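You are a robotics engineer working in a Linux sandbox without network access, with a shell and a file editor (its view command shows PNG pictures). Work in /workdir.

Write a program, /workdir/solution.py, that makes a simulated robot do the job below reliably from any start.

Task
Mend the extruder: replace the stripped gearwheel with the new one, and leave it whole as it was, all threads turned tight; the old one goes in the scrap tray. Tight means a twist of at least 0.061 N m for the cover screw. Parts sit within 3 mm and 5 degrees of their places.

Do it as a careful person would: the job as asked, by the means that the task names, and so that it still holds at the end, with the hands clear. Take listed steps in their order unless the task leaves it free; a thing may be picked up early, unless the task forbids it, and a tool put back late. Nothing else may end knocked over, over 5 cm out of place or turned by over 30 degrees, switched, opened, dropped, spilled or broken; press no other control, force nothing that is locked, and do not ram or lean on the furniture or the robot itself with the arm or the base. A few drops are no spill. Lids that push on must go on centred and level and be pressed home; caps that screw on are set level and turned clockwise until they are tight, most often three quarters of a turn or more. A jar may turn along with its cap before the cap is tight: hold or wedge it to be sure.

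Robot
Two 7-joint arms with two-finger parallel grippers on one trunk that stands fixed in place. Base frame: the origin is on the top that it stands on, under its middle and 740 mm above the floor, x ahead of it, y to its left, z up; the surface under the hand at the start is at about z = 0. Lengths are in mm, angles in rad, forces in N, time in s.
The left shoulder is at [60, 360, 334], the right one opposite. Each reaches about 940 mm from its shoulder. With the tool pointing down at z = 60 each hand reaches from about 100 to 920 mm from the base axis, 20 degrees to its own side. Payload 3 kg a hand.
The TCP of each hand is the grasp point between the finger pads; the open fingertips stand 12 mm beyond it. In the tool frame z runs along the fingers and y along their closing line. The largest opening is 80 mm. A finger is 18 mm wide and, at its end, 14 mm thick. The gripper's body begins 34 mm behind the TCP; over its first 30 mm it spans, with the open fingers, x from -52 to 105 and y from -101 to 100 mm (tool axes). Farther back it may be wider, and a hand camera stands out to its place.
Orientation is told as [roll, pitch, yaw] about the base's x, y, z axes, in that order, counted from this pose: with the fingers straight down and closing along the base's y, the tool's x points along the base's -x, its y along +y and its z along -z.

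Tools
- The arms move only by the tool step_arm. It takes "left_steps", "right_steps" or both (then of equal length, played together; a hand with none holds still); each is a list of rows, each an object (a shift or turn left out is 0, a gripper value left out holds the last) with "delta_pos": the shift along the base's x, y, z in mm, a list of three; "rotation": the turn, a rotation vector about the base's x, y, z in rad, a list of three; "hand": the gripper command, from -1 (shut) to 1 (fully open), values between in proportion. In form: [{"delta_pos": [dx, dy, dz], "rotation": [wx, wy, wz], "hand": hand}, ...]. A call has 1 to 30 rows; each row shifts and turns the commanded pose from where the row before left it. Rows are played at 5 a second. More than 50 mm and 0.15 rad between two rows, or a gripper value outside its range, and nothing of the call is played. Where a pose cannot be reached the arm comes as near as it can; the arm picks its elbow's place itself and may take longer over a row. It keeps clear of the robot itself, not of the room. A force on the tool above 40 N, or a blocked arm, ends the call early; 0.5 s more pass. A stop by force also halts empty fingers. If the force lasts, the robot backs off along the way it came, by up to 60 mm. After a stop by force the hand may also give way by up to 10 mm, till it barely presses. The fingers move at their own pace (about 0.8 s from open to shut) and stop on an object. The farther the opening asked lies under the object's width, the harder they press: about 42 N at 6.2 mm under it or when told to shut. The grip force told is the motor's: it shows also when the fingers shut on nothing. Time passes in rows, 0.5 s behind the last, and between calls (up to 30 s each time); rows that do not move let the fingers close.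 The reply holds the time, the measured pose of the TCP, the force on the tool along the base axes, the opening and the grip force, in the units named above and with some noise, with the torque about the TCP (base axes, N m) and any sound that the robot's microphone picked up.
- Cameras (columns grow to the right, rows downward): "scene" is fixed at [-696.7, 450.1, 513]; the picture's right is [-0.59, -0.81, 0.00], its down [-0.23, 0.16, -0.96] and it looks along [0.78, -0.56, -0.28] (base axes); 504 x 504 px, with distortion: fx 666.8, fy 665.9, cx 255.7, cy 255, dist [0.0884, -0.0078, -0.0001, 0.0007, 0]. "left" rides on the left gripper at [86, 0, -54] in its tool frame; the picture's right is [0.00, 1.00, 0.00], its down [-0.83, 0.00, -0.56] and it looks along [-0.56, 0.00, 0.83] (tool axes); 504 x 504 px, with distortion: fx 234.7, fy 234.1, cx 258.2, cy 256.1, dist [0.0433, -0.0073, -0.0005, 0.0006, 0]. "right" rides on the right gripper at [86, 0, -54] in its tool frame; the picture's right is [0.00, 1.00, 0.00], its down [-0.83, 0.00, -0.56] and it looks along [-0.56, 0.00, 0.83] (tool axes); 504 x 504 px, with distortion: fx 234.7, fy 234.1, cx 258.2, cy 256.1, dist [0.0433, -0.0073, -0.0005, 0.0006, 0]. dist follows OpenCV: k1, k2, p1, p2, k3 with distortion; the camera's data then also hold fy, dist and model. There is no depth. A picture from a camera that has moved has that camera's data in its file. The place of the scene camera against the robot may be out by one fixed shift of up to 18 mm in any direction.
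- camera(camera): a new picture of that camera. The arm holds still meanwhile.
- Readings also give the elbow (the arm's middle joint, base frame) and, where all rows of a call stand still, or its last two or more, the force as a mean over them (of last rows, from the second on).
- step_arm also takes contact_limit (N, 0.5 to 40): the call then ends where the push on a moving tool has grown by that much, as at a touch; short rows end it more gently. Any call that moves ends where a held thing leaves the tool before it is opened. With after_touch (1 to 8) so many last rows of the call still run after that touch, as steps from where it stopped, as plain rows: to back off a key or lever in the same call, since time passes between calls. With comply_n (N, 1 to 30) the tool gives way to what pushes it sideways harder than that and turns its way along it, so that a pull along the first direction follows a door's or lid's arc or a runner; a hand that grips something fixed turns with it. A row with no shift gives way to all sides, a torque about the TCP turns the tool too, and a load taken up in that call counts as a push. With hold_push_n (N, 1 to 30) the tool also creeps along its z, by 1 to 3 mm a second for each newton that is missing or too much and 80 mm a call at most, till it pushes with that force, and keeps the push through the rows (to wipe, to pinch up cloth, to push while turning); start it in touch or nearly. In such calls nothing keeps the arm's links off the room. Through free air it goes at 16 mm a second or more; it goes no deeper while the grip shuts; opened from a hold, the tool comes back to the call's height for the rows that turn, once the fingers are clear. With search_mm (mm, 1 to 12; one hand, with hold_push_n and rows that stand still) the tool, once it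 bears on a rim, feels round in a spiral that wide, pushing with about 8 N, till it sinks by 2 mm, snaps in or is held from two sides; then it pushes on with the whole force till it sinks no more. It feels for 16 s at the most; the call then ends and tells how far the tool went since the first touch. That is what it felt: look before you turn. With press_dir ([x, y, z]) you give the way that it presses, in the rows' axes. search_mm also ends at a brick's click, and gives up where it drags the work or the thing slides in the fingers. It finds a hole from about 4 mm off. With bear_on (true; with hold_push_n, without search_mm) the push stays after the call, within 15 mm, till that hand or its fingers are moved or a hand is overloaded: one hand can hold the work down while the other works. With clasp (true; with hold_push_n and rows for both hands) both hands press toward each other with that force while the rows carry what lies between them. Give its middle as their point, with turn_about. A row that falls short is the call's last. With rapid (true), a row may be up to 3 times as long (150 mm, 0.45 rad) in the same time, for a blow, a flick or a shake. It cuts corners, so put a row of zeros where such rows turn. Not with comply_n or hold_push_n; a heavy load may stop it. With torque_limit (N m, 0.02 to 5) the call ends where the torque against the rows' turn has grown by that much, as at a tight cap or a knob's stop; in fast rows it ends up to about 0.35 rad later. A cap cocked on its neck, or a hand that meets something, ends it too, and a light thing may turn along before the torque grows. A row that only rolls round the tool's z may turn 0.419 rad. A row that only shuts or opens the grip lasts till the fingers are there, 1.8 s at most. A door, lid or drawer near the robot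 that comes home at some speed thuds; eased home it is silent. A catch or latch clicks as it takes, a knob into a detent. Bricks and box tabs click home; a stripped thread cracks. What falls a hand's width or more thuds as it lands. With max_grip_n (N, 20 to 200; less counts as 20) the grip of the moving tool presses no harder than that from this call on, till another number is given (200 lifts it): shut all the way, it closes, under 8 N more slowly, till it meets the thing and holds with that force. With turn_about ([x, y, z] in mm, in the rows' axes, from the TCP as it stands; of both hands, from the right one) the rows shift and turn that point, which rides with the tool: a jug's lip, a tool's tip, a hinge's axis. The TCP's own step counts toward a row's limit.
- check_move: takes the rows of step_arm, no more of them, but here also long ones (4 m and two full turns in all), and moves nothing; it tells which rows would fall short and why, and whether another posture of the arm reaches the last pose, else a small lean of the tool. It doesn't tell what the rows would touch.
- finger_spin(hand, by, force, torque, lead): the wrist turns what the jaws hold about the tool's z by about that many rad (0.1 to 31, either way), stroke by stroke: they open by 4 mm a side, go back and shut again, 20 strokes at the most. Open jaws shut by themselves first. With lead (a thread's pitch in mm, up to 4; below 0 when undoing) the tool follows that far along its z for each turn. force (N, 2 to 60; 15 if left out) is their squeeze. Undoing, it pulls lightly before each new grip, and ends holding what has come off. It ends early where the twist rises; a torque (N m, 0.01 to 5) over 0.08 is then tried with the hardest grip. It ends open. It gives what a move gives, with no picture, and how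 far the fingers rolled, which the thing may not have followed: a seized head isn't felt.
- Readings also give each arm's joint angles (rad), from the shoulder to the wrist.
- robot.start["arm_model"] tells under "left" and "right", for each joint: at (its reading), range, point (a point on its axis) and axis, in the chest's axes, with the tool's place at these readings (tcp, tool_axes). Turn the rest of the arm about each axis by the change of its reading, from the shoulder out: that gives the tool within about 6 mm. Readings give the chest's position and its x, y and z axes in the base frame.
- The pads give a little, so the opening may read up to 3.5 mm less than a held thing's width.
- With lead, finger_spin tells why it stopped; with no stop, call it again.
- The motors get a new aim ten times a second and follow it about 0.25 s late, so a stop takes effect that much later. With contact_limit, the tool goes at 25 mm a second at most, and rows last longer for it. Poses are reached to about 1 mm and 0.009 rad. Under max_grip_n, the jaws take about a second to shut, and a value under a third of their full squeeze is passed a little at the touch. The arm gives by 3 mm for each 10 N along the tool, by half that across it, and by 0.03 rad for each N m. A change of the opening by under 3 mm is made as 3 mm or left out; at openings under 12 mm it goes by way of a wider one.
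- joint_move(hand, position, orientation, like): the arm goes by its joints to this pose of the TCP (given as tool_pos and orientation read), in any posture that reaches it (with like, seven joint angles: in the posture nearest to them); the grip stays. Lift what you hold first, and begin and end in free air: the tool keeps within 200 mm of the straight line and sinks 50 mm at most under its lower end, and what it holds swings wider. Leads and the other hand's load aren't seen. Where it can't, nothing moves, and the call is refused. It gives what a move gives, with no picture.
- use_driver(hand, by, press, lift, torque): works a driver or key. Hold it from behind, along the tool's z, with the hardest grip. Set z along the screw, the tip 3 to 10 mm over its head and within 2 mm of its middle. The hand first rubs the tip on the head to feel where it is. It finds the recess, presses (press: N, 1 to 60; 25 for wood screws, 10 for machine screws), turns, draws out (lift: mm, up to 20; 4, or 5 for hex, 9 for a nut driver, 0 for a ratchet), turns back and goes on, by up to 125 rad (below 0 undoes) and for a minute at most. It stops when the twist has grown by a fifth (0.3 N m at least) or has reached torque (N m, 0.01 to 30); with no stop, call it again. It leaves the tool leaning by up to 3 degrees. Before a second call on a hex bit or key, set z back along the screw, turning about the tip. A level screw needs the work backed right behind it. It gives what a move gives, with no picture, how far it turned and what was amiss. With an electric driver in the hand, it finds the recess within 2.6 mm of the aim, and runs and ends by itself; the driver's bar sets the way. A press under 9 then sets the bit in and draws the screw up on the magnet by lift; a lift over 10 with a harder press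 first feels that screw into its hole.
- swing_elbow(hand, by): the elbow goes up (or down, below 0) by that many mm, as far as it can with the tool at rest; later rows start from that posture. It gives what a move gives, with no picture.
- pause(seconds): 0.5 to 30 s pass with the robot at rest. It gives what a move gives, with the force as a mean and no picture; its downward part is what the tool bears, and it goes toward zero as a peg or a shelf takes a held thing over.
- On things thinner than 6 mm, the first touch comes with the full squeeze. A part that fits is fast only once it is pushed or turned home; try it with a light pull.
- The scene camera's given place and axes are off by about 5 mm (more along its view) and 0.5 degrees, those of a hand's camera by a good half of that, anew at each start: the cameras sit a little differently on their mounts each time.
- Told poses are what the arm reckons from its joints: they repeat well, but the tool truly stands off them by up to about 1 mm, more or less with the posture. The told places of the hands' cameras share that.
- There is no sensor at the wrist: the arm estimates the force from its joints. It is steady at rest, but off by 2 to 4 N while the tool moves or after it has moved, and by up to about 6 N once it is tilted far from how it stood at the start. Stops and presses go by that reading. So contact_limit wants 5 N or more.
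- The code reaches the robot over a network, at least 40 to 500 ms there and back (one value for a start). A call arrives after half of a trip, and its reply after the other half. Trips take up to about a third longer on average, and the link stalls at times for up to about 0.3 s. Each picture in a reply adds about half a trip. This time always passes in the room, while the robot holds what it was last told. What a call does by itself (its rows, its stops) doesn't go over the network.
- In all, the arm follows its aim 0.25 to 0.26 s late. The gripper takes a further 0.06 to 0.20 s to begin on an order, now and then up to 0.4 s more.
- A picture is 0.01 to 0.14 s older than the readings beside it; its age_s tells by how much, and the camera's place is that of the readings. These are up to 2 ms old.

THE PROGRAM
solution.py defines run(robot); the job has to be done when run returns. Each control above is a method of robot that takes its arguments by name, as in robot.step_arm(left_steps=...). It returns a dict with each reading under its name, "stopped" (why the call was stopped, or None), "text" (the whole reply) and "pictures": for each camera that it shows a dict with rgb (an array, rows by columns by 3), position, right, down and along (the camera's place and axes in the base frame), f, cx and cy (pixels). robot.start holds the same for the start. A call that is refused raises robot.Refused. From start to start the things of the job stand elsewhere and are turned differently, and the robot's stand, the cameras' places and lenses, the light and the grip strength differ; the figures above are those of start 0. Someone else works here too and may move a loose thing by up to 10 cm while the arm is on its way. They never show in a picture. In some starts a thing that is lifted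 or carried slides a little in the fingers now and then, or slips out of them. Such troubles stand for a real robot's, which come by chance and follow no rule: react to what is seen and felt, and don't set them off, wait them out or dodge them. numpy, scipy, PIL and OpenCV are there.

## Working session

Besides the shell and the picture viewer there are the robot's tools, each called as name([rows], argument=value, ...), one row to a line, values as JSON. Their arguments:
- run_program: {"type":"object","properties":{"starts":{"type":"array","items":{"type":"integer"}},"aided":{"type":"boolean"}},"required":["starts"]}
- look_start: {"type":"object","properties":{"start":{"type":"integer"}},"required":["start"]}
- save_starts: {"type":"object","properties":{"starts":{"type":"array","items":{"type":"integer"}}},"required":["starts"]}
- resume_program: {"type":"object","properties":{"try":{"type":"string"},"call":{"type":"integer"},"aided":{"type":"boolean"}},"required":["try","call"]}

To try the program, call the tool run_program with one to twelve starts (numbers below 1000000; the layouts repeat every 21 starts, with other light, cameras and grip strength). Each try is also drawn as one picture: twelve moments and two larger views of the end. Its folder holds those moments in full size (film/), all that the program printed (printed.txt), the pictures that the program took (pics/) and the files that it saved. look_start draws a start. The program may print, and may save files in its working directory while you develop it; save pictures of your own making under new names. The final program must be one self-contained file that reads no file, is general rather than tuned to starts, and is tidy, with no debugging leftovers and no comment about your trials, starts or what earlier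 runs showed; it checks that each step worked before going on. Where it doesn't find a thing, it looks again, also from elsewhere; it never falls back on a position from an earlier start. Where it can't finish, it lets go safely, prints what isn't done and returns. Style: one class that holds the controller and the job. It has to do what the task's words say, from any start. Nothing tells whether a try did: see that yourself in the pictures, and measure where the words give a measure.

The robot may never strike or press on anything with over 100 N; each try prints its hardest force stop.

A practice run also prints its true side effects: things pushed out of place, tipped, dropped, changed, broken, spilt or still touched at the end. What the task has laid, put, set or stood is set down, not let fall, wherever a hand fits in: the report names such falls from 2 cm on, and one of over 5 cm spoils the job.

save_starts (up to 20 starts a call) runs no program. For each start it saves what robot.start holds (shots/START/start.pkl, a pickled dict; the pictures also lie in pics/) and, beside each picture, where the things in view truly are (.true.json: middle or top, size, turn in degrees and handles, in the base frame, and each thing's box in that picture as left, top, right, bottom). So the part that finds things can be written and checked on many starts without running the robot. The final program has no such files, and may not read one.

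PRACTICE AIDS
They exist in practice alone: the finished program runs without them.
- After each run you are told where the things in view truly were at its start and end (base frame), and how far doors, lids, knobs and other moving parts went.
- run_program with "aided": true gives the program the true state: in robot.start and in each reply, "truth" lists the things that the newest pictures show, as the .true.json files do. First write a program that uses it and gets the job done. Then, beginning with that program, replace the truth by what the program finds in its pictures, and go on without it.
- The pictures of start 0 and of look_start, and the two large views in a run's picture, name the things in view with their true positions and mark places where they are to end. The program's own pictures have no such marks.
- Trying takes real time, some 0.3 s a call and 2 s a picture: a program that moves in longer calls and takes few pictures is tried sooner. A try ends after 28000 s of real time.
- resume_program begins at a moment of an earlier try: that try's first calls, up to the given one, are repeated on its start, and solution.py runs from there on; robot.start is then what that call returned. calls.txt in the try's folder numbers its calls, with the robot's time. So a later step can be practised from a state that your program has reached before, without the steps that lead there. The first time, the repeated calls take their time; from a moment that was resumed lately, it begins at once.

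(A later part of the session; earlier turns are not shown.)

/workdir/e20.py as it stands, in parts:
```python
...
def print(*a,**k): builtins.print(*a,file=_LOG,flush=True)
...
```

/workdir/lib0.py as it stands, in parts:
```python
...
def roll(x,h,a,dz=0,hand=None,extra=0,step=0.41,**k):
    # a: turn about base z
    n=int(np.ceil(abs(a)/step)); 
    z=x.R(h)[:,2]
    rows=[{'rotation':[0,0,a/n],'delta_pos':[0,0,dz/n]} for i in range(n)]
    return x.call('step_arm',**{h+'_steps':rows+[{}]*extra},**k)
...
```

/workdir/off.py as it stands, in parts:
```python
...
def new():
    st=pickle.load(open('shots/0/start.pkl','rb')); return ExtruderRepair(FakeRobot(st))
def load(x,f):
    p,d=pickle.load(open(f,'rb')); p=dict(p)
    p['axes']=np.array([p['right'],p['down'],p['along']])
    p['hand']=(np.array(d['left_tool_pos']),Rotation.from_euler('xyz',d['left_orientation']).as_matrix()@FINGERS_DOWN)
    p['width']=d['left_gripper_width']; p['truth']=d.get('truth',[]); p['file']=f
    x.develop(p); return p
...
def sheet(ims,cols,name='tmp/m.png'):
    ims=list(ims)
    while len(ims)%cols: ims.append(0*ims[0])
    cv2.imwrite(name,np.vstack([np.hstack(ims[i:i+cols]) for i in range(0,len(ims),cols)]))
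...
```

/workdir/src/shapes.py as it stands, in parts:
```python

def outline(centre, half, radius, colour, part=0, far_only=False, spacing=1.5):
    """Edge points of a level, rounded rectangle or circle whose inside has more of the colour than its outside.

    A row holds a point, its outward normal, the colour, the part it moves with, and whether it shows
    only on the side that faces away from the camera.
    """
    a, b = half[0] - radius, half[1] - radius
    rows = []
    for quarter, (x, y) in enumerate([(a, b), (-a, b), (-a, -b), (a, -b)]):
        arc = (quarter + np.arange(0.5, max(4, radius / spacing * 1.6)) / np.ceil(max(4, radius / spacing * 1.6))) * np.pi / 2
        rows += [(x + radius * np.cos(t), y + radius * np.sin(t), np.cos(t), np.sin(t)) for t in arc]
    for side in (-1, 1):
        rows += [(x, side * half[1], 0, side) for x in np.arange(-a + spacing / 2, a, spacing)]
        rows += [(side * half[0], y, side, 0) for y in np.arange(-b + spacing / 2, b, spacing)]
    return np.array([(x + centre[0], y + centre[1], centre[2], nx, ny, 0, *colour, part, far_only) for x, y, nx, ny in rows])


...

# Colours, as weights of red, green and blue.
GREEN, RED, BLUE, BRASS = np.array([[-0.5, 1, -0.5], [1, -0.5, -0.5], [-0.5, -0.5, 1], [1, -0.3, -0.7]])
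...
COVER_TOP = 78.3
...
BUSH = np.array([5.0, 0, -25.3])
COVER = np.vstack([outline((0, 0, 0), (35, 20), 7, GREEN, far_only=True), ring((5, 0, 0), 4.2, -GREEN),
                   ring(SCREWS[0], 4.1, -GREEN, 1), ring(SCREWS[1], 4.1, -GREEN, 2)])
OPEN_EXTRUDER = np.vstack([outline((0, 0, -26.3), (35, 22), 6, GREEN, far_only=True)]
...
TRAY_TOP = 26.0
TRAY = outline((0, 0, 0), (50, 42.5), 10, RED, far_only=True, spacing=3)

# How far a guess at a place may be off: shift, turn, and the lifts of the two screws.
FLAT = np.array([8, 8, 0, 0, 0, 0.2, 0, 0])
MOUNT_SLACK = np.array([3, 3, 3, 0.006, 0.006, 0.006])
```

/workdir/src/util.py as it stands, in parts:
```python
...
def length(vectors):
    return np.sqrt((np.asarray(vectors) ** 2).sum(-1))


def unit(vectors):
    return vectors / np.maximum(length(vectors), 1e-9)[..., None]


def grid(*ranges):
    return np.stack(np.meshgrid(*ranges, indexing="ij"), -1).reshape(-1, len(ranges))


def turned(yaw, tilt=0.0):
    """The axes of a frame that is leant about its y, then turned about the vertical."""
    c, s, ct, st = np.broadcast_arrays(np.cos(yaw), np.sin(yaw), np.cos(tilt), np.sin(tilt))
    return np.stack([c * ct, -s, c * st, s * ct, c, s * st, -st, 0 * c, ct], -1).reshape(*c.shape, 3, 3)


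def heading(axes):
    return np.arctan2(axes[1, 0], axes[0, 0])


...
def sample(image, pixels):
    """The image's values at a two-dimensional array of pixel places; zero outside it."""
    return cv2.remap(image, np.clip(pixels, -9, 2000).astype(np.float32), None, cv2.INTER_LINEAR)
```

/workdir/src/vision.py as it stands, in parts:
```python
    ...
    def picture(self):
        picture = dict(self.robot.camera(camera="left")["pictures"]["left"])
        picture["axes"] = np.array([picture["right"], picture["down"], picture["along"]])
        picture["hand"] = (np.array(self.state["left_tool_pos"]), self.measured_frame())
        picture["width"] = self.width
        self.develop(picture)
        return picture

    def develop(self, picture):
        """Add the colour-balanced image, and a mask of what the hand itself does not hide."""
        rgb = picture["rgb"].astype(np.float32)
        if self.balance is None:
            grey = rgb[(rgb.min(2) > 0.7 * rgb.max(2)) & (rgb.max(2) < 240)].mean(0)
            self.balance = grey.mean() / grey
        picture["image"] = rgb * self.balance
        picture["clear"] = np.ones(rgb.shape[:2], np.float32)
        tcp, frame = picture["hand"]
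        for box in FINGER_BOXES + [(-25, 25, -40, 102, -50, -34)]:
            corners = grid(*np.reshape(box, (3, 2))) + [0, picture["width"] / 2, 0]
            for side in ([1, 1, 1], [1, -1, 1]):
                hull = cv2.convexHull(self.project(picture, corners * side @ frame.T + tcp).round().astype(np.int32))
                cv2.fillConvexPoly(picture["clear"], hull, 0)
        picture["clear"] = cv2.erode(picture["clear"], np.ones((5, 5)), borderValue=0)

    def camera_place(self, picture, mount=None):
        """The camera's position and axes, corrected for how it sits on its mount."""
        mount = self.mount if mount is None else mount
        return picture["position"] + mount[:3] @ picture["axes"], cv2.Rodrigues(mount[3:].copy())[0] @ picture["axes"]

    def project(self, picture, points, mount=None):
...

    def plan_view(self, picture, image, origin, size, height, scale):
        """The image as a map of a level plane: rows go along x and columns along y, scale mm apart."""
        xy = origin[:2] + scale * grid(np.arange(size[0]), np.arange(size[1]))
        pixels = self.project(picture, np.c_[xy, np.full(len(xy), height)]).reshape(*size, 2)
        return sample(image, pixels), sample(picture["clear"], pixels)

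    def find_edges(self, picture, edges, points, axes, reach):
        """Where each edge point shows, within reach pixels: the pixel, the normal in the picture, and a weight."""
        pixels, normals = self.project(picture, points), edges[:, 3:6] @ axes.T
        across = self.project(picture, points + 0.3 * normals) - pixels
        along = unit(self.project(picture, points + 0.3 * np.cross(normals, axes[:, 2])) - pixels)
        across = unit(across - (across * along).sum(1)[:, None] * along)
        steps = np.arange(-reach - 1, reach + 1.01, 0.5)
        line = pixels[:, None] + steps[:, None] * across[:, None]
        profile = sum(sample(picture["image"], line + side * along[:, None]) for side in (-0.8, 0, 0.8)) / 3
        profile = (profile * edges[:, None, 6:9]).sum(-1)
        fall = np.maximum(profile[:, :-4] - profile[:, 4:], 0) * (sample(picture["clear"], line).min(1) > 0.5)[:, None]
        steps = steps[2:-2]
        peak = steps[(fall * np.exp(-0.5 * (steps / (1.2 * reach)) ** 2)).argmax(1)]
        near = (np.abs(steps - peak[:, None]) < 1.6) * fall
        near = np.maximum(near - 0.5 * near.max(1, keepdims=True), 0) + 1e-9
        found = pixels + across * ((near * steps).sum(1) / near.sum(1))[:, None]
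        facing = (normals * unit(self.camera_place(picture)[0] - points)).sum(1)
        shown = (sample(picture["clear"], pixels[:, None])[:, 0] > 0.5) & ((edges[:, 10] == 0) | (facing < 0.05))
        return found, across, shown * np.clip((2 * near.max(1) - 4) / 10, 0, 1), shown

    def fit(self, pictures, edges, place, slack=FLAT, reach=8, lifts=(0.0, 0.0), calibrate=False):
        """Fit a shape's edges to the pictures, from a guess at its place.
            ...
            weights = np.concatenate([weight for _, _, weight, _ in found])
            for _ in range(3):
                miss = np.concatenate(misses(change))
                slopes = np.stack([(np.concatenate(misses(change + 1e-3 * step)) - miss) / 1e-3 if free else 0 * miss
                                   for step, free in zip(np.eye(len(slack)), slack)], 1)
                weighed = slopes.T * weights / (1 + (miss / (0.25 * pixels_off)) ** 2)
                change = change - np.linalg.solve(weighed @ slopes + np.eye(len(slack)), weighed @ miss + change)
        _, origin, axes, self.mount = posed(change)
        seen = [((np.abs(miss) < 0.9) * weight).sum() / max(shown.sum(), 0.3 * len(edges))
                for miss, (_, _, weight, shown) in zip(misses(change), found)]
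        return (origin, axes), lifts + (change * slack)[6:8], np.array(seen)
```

View /workdir/tmp/m.png

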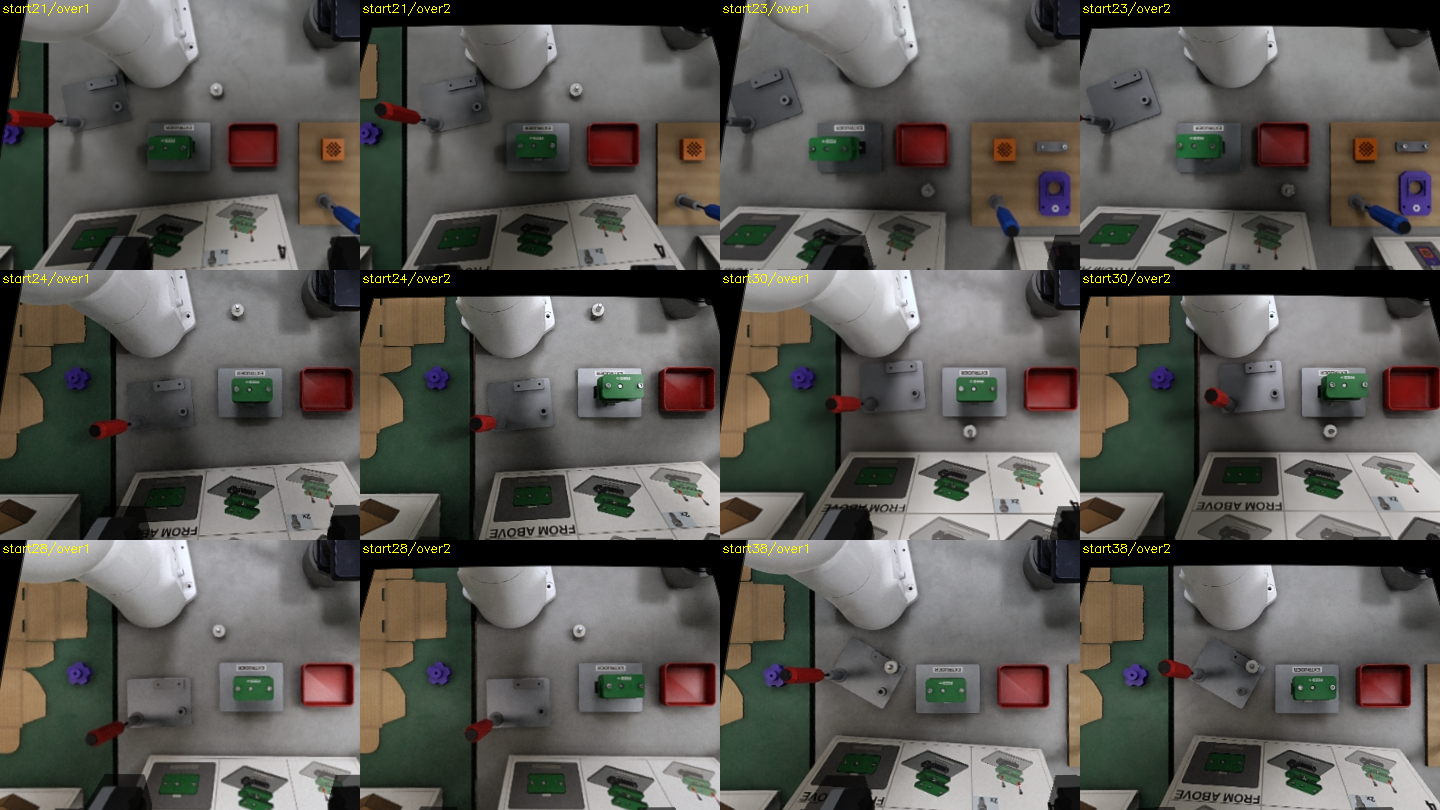

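```bash
cd /workdir && python3 - <<'EOF'
s=open('src/shapes.py').read()
a=s.index('def outline'); b=s.index('# Colours')
s=s[:a]+'''ALL_ROUND, FAR_SIDE, FLANKS = (-2, 2), (-2, 0.05), (-0.2, 0.2)  # how much an edge may face the camera


def outline(centre, half, radius, colour, shows=ALL_ROUND, part=0, spacing=1.5):
    """Edge points of a level, rounded rectangle whose inside has more of the colour than its outside.

    A row holds a point, its outward normal, the colour, the part it moves with, and where it shows.
    """
    a, b = half[0] - radius, half[1] - radius
    count = int(1.6 * radius / spacing) + 1
    rows = []
    for quarter, (x, y) in enumerate([(a, b), (-a, b), (-a, -b), (a, -b)]):
        arc = (quarter + np.arange(0.5, count) / count) * np.pi / 2
        rows += [(x + radius * np.cos(t), y + radius * np.sin(t), np.cos(t), np.sin(t)) for t in arc]
    for side in (-1, 1):
        rows += [(x, side * half[1], 0, side) for x in np.arange(spacing / 2 - a, a, spacing)]
        rows += [(side * half[0], y, side, 0) for y in np.arange(spacing / 2 - b, b, spacing)]
    return np.array([(x + centre[0], y + centre[1], centre[2], u, v, 0, *colour, part, *shows) for x, y, u, v in rows])


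def ring(centre, radius, colour, shows=ALL_ROUND, part=0):
    return outline(centre, (radius, radius), radius, colour, shows, part, spacing=1.0)


'''+s[b:]
s=s.replace('far_only=True','FAR_SIDE').replace('-GREEN, 1)','-GREEN, part=1)').replace('-GREEN, 2)','-GREEN, part=2)')
s=s.replace('''
# How far a guess''','''DRIVER_TOP = 149.0
DRIVER = np.vstack([ring((0, 0, z), 12.2, RED, FLANKS) for z in range(-60, -8, 6)]
                   + [ring((0, 0, 0), 8.3, -RED, (0.3, 2))])

# How far a guess''')
open('src/shapes.py','w').write(s)
s=open('src/vision.py').read()
s=s.replace('''        facing = (normals * unit(self.camera_place(picture)[0] - points)).sum(1)
        shown = (sample(picture["clear"], pixels[:, None])[:, 0] > 0.5) & ((edges[:, 10] == 0) | (facing < 0.05))
''','''        facing = (edges[:, 3:5] * unit((self.camera_place(picture)[0] - points) @ axes[:, :2])).sum(1)
        shown = (sample(picture["clear"], pixels[:, None])[:, 0] > 0.5) & (edges[:, 10] < facing) & (facing < edges[:, 11])
''')
s=s.replace("max(shown.sum(), 0.3 * len(edges))","max(shown.sum(), 40)")
a=s.index('    def plan_view'); b=s.index('    def find_edges')
s=s[:a]+'''    def bench_maps(self, pictures, shade, height):
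        """What each picture shows on a level plane over the bench, and where it shows anything."""
        points = np.dstack([BENCH, np.full(BENCH.shape[:2], height)])
        pixels = [self.project(picture, points) for picture in pictures]
        return (np.array([sample(shade(picture["image"]), at) for picture, at in zip(pictures, pixels)]),
                np.array([sample(picture["clear"], at) > 0.9 for picture, at in zip(pictures, pixels)]))

'''+s[b:]
open('src/vision.py','w').write(s)
EOF
cat >> src/shapes.py <<'EOF'

# The part of the bench that is searched, as a map with cells of 2 mm.
BENCH = grid(np.arange(-80.0, 520, 2), np.arange(-720.0, 220, 2)).reshape(300, 470, 2)
EOF
cat >> src/util.py <<'EOF'


def blurred(image, sigma):
    return cv2.GaussianBlur(np.float32(image), (0, 0), sigma)


def tint(image, colour):
    """How strongly each pixel leans to the colour, whatever its brightness."""
    image = blurred(image, 0.8)
    return image @ np.float32(colour) / (image.mean(2) + 10)


def mean_where(maps, shown):
    return (maps * shown).sum(0) / np.maximum(shown.sum(0), 1)
EOF
cat > src/survey.py <<'EOF'

    # ------------------------------------------------------------------ finding things on the bench

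    def search(self, pictures, edges, colour, height, size):
        """The place of the coloured, flat-topped thing of about that size whose edges fit best, or None."""
        maps, shown = self.bench_maps(pictures, lambda image: tint(image, colour), height)
        mask = ((maps > 0.2) | ~shown).all(0) & shown.any(0)
        best, best_seen = None, 0.45
        for contour in cv2.findContours(np.uint8(mask), cv2.RETR_EXTERNAL, cv2.CHAIN_APPROX_SIMPLE)[0]:
            corners = cv2.boxPoints(cv2.minAreaRect(BENCH[contour[:, 0, 1], contour[:, 0, 0]].astype(np.float32)))
            long, short = sorted(np.diff(corners[:3], axis=0), key=length, reverse=True)
            if not (0.75 < length(long) / size[0] < 1.7 and 0.75 < length(short) / size[1] < 2):
                continue
            for yaw in np.arctan2(long[1], long[0]) + np.array([0, np.pi]):
                place, _, seen = self.fit(pictures, edges, (np.r_[corners.mean(0), height], turned(yaw)), reach=10)
                if np.sort(seen)[-2:].mean() > best_seen:
                    best, best_seen = place, np.sort(seen)[-2:].mean()
        return best

    def find_driver(self, pictures, colour):
        """The x and y of an upright driver with a handle of this colour, or None."""
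        layers = []
        for height in (90, 105, 120, 135):
            maps, shown = self.bench_maps(pictures, lambda image: np.float32(tint(image, colour) > 0.55), height)
            narrow = np.array([blurred(layer, 2.5) - 0.8 * blurred(layer, 10) for layer in maps])
            layers.append(np.where(shown, narrow, 1).min(0) * (shown.sum(0) > 1))
        score = np.min(layers, 0) + np.mean(layers, 0)
        if score.max() < 0.55:
            return None
        edges = DRIVER.copy()
        edges[:, 6:9] = np.sign(edges[:, 6:7]) * colour
        guess = (np.r_[BENCH.reshape(-1, 2)[score.argmax()], DRIVER_TOP], np.eye(3))
        return self.fit(pictures, edges, guess, [6, 6, 2, 0, 0, 0, 0, 0], reach=6)[0][0][:2]

    def find_leaflet(self, pictures):
        """The middle and the heading of the long, white edge on which the leaflet stands, or None."""
        maps, shown = self.bench_maps(pictures, lambda image: np.log(image.min(2) + 10), 2.0)
        smooth = np.array([cv2.blur(layer, (3, 3)) for layer in maps])
        steps = np.clip(np.roll(smooth, -2, 1) - np.roll(smooth, 2, 1), -0.3, 0.3)
        steps = np.float32(mean_where(steps, np.roll(shown, -4, 1) & np.roll(shown, 4, 1)))
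        whiter = np.clip(np.roll(smooth, -4, 1) - np.roll(smooth, 9, 1), -0.3, 0.3)
        steps += mean_where(whiter, np.roll(shown, -6, 1) & np.roll(shown, 11, 1))
        best, best_score = None, 0.2
        for yaw in np.arange(-0.6, 0.6, 0.01):
            points = BENCH[200, 220] + (BENCH[120:280] - BENCH[200, 220]) @ turned(yaw)[:2, :2].T
            score = cv2.blur(sample(steps, (points - BENCH[0, 0])[..., ::-1] / 2), (210, 1), borderType=cv2.BORDER_CONSTANT)
            if score.max() > best_score:
                best, best_score = (points.reshape(-1, 2)[score.argmax()], yaw), score.max()
        return best

    def gear_guesses(self, pictures):
        """The likeliest places of a small, round, colourless thing, best first."""
        score = np.zeros(BENCH.shape[:2])
        for height in (15.0, 23.0):
            maps, shown = self.bench_maps(pictures, lambda image: np.log(image.mean(2) + 15), height)
            offsets = grid(np.arange(-9, 10), np.arange(-9, 10)).reshape(19, 19, 2)
            rim = np.exp(-0.5 * ((length(offsets) - 6.3) / 0.8) ** 2)
            twice = np.exp(2j * np.arctan2(offsets[..., 0], offsets[..., 1])) * rim / rim.sum()
            rounds = []
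            for layer in maps:
                slope = cv2.Sobel(layer, -1, 1, 0) + 1j * cv2.Sobel(layer, -1, 0, 1)
                lines = slope ** 2 / (np.abs(slope) ** 2 + 0.3 ** 2)
                rounds.append(cv2.filter2D(lines.real, -1, twice.real) + cv2.filter2D(lines.imag, -1, twice.imag))
            inside = np.array([blurred(mask, 4) > 0.97 for mask in shown])
            score = np.maximum(score, (np.array(rounds) * inside).sum(0) / (inside.sum(0) + 0.5))
        return score
EOF
cat > tmp/t4.py <<'EOF'
exec(open('off.py').read())
ims=[]
for d in sorted(glob.glob('runs/008_start*')):
    x=new(); P=[load(x,f'{d}/{n}.pkl') for n in('over1','over2')]
    T={t['name']:t for p in P for t in p['truth']}
    t0=time.time()
    c=x.search(P,COVER,GREEN,COVER_TOP,(70,40)); t=x.search(P,TRAY,RED,TRAY_TOP,(100,85)); r=x.find_driver(P,RED); b=x.find_driver(P,BLUE); l=x.find_leaflet(P)
    e=lambda v,n:'None' if v is None else (np.round(v[:2]-np.array(T[n]['centre'][:2]),1) if n in T else f'?{v}')
    s=x.gear_guesses(P); g=np.array(T['gearwheel']['centre'][:2]); near=length(BENCH-g)<12
    L=T['extruder leaflet']; a=np.radians(L['yaw']+90)
    print(d[-2:],e(c[0],'extruder cover'),round(heading(c[1]),2),e(t[0],'scrap tray'),e(r,'red hex driver'),e(b,'blue hex driver'),((l[0]-L['centre'][:2])@turned(a)[:2,:2]).round(),round(np.degrees(l[1]-a),1),'gear',s[near].max().round(2),s[~near].max().round(2),BENCH[~near][s[~near].argmax()],round(time.time()-t0,1))
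    ims.append(np.clip(s*500,0,255).astype(np.uint8))
sheet(ims[:6],3)
EOF
python3 tmp/t4.py
```

```text
21 [-0.1  0.7] -1.56 [-0.3 -1.3] [1.2 2. ] [-0.9  0.1] [-98.   0.] 0.3 gear 0.57 0.37 [330.  92.] 2.0
23 [0.9 1.1] -1.57 [-0.1  0.7] [ 69.3 373. ] [1.1 2.7] [-95.  -1.] 0.3 gear 0.6 0.38 [ 162. -526.] 1.9
24 [ 0.9 -4.8] -1.57 [ 0.6 -6.9] [ 1.6 -3.6] None [-94.  -6.] 0.4 gear 0.54 0.34 [ 280. -464.] 1.8
26 [-3.8  1. ] -1.56 [-4.9  0.2] [-1.7  1.2] None [-99.   7.] -0.4 gear 0.62 0.51 [408. 202.] 1.3
28 [ 0.6 -3.2] -1.56 [ 0.  -5.2] [ 2.4 -2.2] None [-95.  -0.] -0.1 gear 0.6 0.4 [ 316. -384.] 2.1
30 [-0.4  2.3] -1.57 [-1.   2.9] [-0.1  2.7] None [-97.   2.] 0.0 gear 0.65 0.44 [496. -30.] 1.7
34 [-1.   0.8] -1.57 [-1.3  3.2] [-0.5 -1.8] None [-94.  -1.] -0.4 gear 0.61 0.41 [ 224. -552.] 1.4
35 [4. 0.] -1.57 [4.  1.9] [ 3.6 -0.7] None [-90.   9.] 0.1 gear 0.47 0.38 [426. 206.] 1.4
36 [-2.2 -0.8] -1.57 [-2.2 -0.9] [-2.1 -1.1] None [-97.  -0.] -0.1 gear 0.51 0.51 [414. 200.] 1.5
37 [1.2 3.1] -1.57 [1.4 1.8] [1.1 2.7] [1.1 2.7] [-94.   1.] -0.0 gear 0.63 0.5 [ 146. -636.] 1.6
38 [ 3.6 -0.3] -1.57 [ 2.9 -3. ] [5.3 2. ] None [-92.   4.] -0.0 gear 0.62 0.48 [418. 198.] 1.4
40 [-4.3  0.4] -1.57 [-5.3 -0.2] [-3.2  0.5] [-4.6  2.7] [-101.   -2.] 0.3 gear 0.61 0.48 [ 170. -630.] 1.4
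```

View /workdir/tmp/m.png

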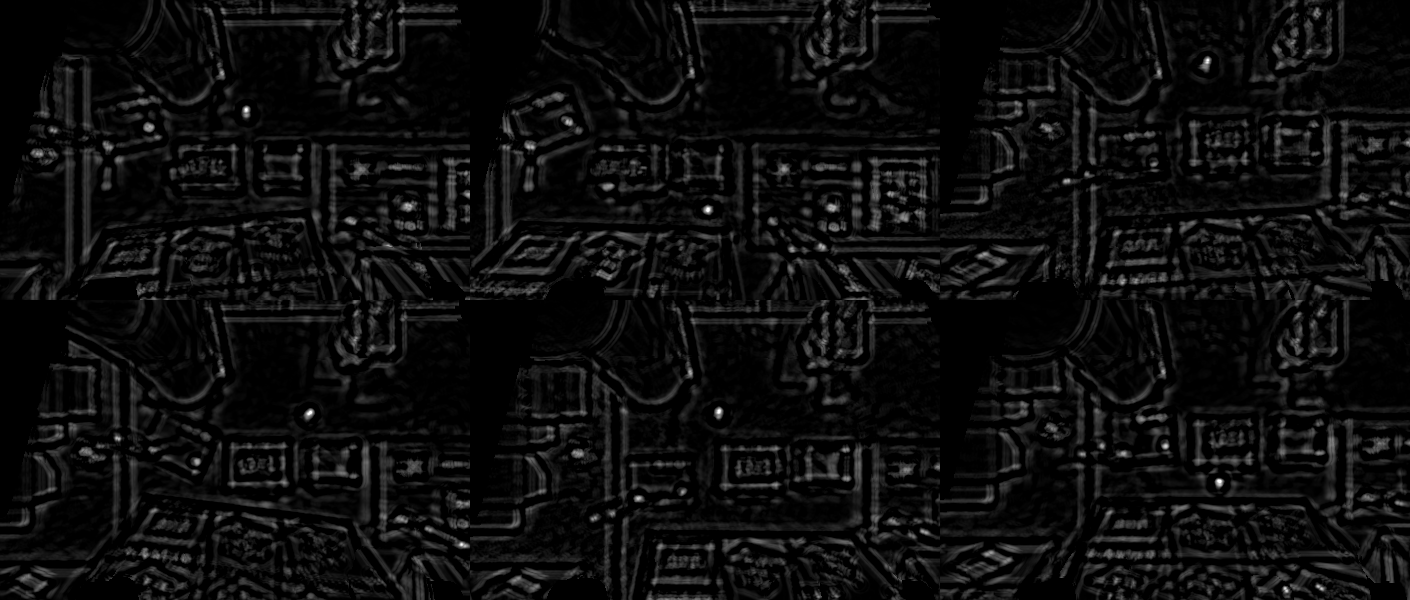

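```bash
cd /workdir && python3 - <<'EOF'
s=open('src/survey.py').read()
a=s.index('        score = np.min(layers, 0)'); b=s.index('    def find_leaflet')
s=s[:a]+'''        edges = DRIVER.copy()
        edges[:, 6:9] = np.sign(edges[:, 6:7]) * colour
        for guess in peaks(np.min(layers, 0) + np.mean(layers, 0), 0.5, 4):
            place, _, seen = self.fit(pictures, edges, (np.r_[guess, DRIVER_TOP], np.eye(3)), [6, 6, 2, 0, 0, 0, 0, 0], 6)
            if np.sort(seen)[-2:].mean() > 0.5:
                return place[0][:2]
        return None

'''+s[b:]
s=s.replace('''    def gear_guesses(self, pictures):
        """The likeliest places of a small, round, colourless thing, best first."""''','''    def roundness(self, pictures):
        """A map of how much each spot of the bench looks like the middle of a gearwheel."""''')
s+='''
    def bare_bench(self, pictures):
        """A map of how far each spot is from the nearest edge or colour, in mm."""
        shades, shown = self.bench_maps(pictures, lambda image: np.log(blurred(image.mean(2), 1) + 15), 1.0)
        slopes = np.array([np.hypot(cv2.Sobel(layer, -1, 1, 0), cv2.Sobel(layer, -1, 0, 1)) for layer in shades])
        colours, _ = self.bench_maps(pictures, lambda image: np.ptp(blurred(image, 1), axis=2) / (image.mean(2) + 15), 1.0)
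        bare = ((slopes < 0.2) & (colours < 0.25) & shown).sum(0) >= np.maximum(shown.sum(0) - 1, 2)
        return 2 * cv2.distanceTransform(np.uint8(cv2.medianBlur(np.uint8(bare), 3)), cv2.DIST_L2, 3)
'''
open('src/survey.py','w').write(s)
s=open('src/vision.py').read()
s=s.replace('''        picture["clear"] = cv2.erode(''','''        if len(self.load):
            hull = cv2.convexHull(self.project(picture, self.load @ frame.T + tcp).round().astype(np.int32))
            picture["past load"] = cv2.fillConvexPoly(picture["clear"].copy(), hull, 0)
        picture["clear"] = cv2.erode(''')
open('src/vision.py','w').write(s)
EOF
cat >> src/shapes.py <<'EOF'


def peaks(score, least, count):
    """The places of the highest, well separated values on a map of the bench."""
    score, found = score.copy(), []
    while len(found) < count and score.max() > least:
        found.append(BENCH.reshape(-1, 2)[score.argmax()])
        score[length(BENCH - found[-1]) < 22] = -np.inf
    return found


def on_map(bench_map, points):
    return sample(np.float32(bench_map), (points[..., :2] - BENCH[0, 0])[..., ::-1] / 2)
EOF
cat > tmp/t4.py <<'EOF'
exec(open('off.py').read())
ims=[]
for d in sorted(glob.glob('runs/008_start*')):
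    x=new(); P=[load(x,f'{d}/{n}.pkl') for n in('over1','over2')]
    T={t['name']:t for p in P for t in p['truth']}
    r=x.find_driver(P,RED); b=x.find_driver(P,BLUE)
    e=lambda v,n:'None' if v is None else (np.round(v[:2]-np.array(T[n]['centre'][:2]),1) if n in T else f'?{v}')
    print(d[-2:],e(r,'red hex driver'),e(b,'blue hex driver'),end=' | ')
    s=x.bare_bench(P); im,m=x.bench_maps(P,lambda i:i,1.); im=np.clip(im[0],0,255).astype(np.uint8)[...,::-1].copy()
    im[s==0,2]=255; im[s>25,1]=200
    ims.append(im)
sheet(ims[:9],3)
EOF
python3 tmp/t4.py
```

```text
21 [1.2 2. ] [-0.9  0.1] | 23 None [1.1 2.7] | 24 [ 1.6 -3.6] None | 26 [-1.7  1.2] None | 28 [ 2.4 -2.2] None | 30 [-0.1  2.7] None | 34 [-0.5 -1.8] None | 35 [ 3.6 -0.7] None | 36 [-2.1 -1.1] None | 37 [1.1 2.7] [1.1 2.7] | 38 [5.3 2. ] None | 40 [-3.2  0.5] [-4.6  2.7] | 
```

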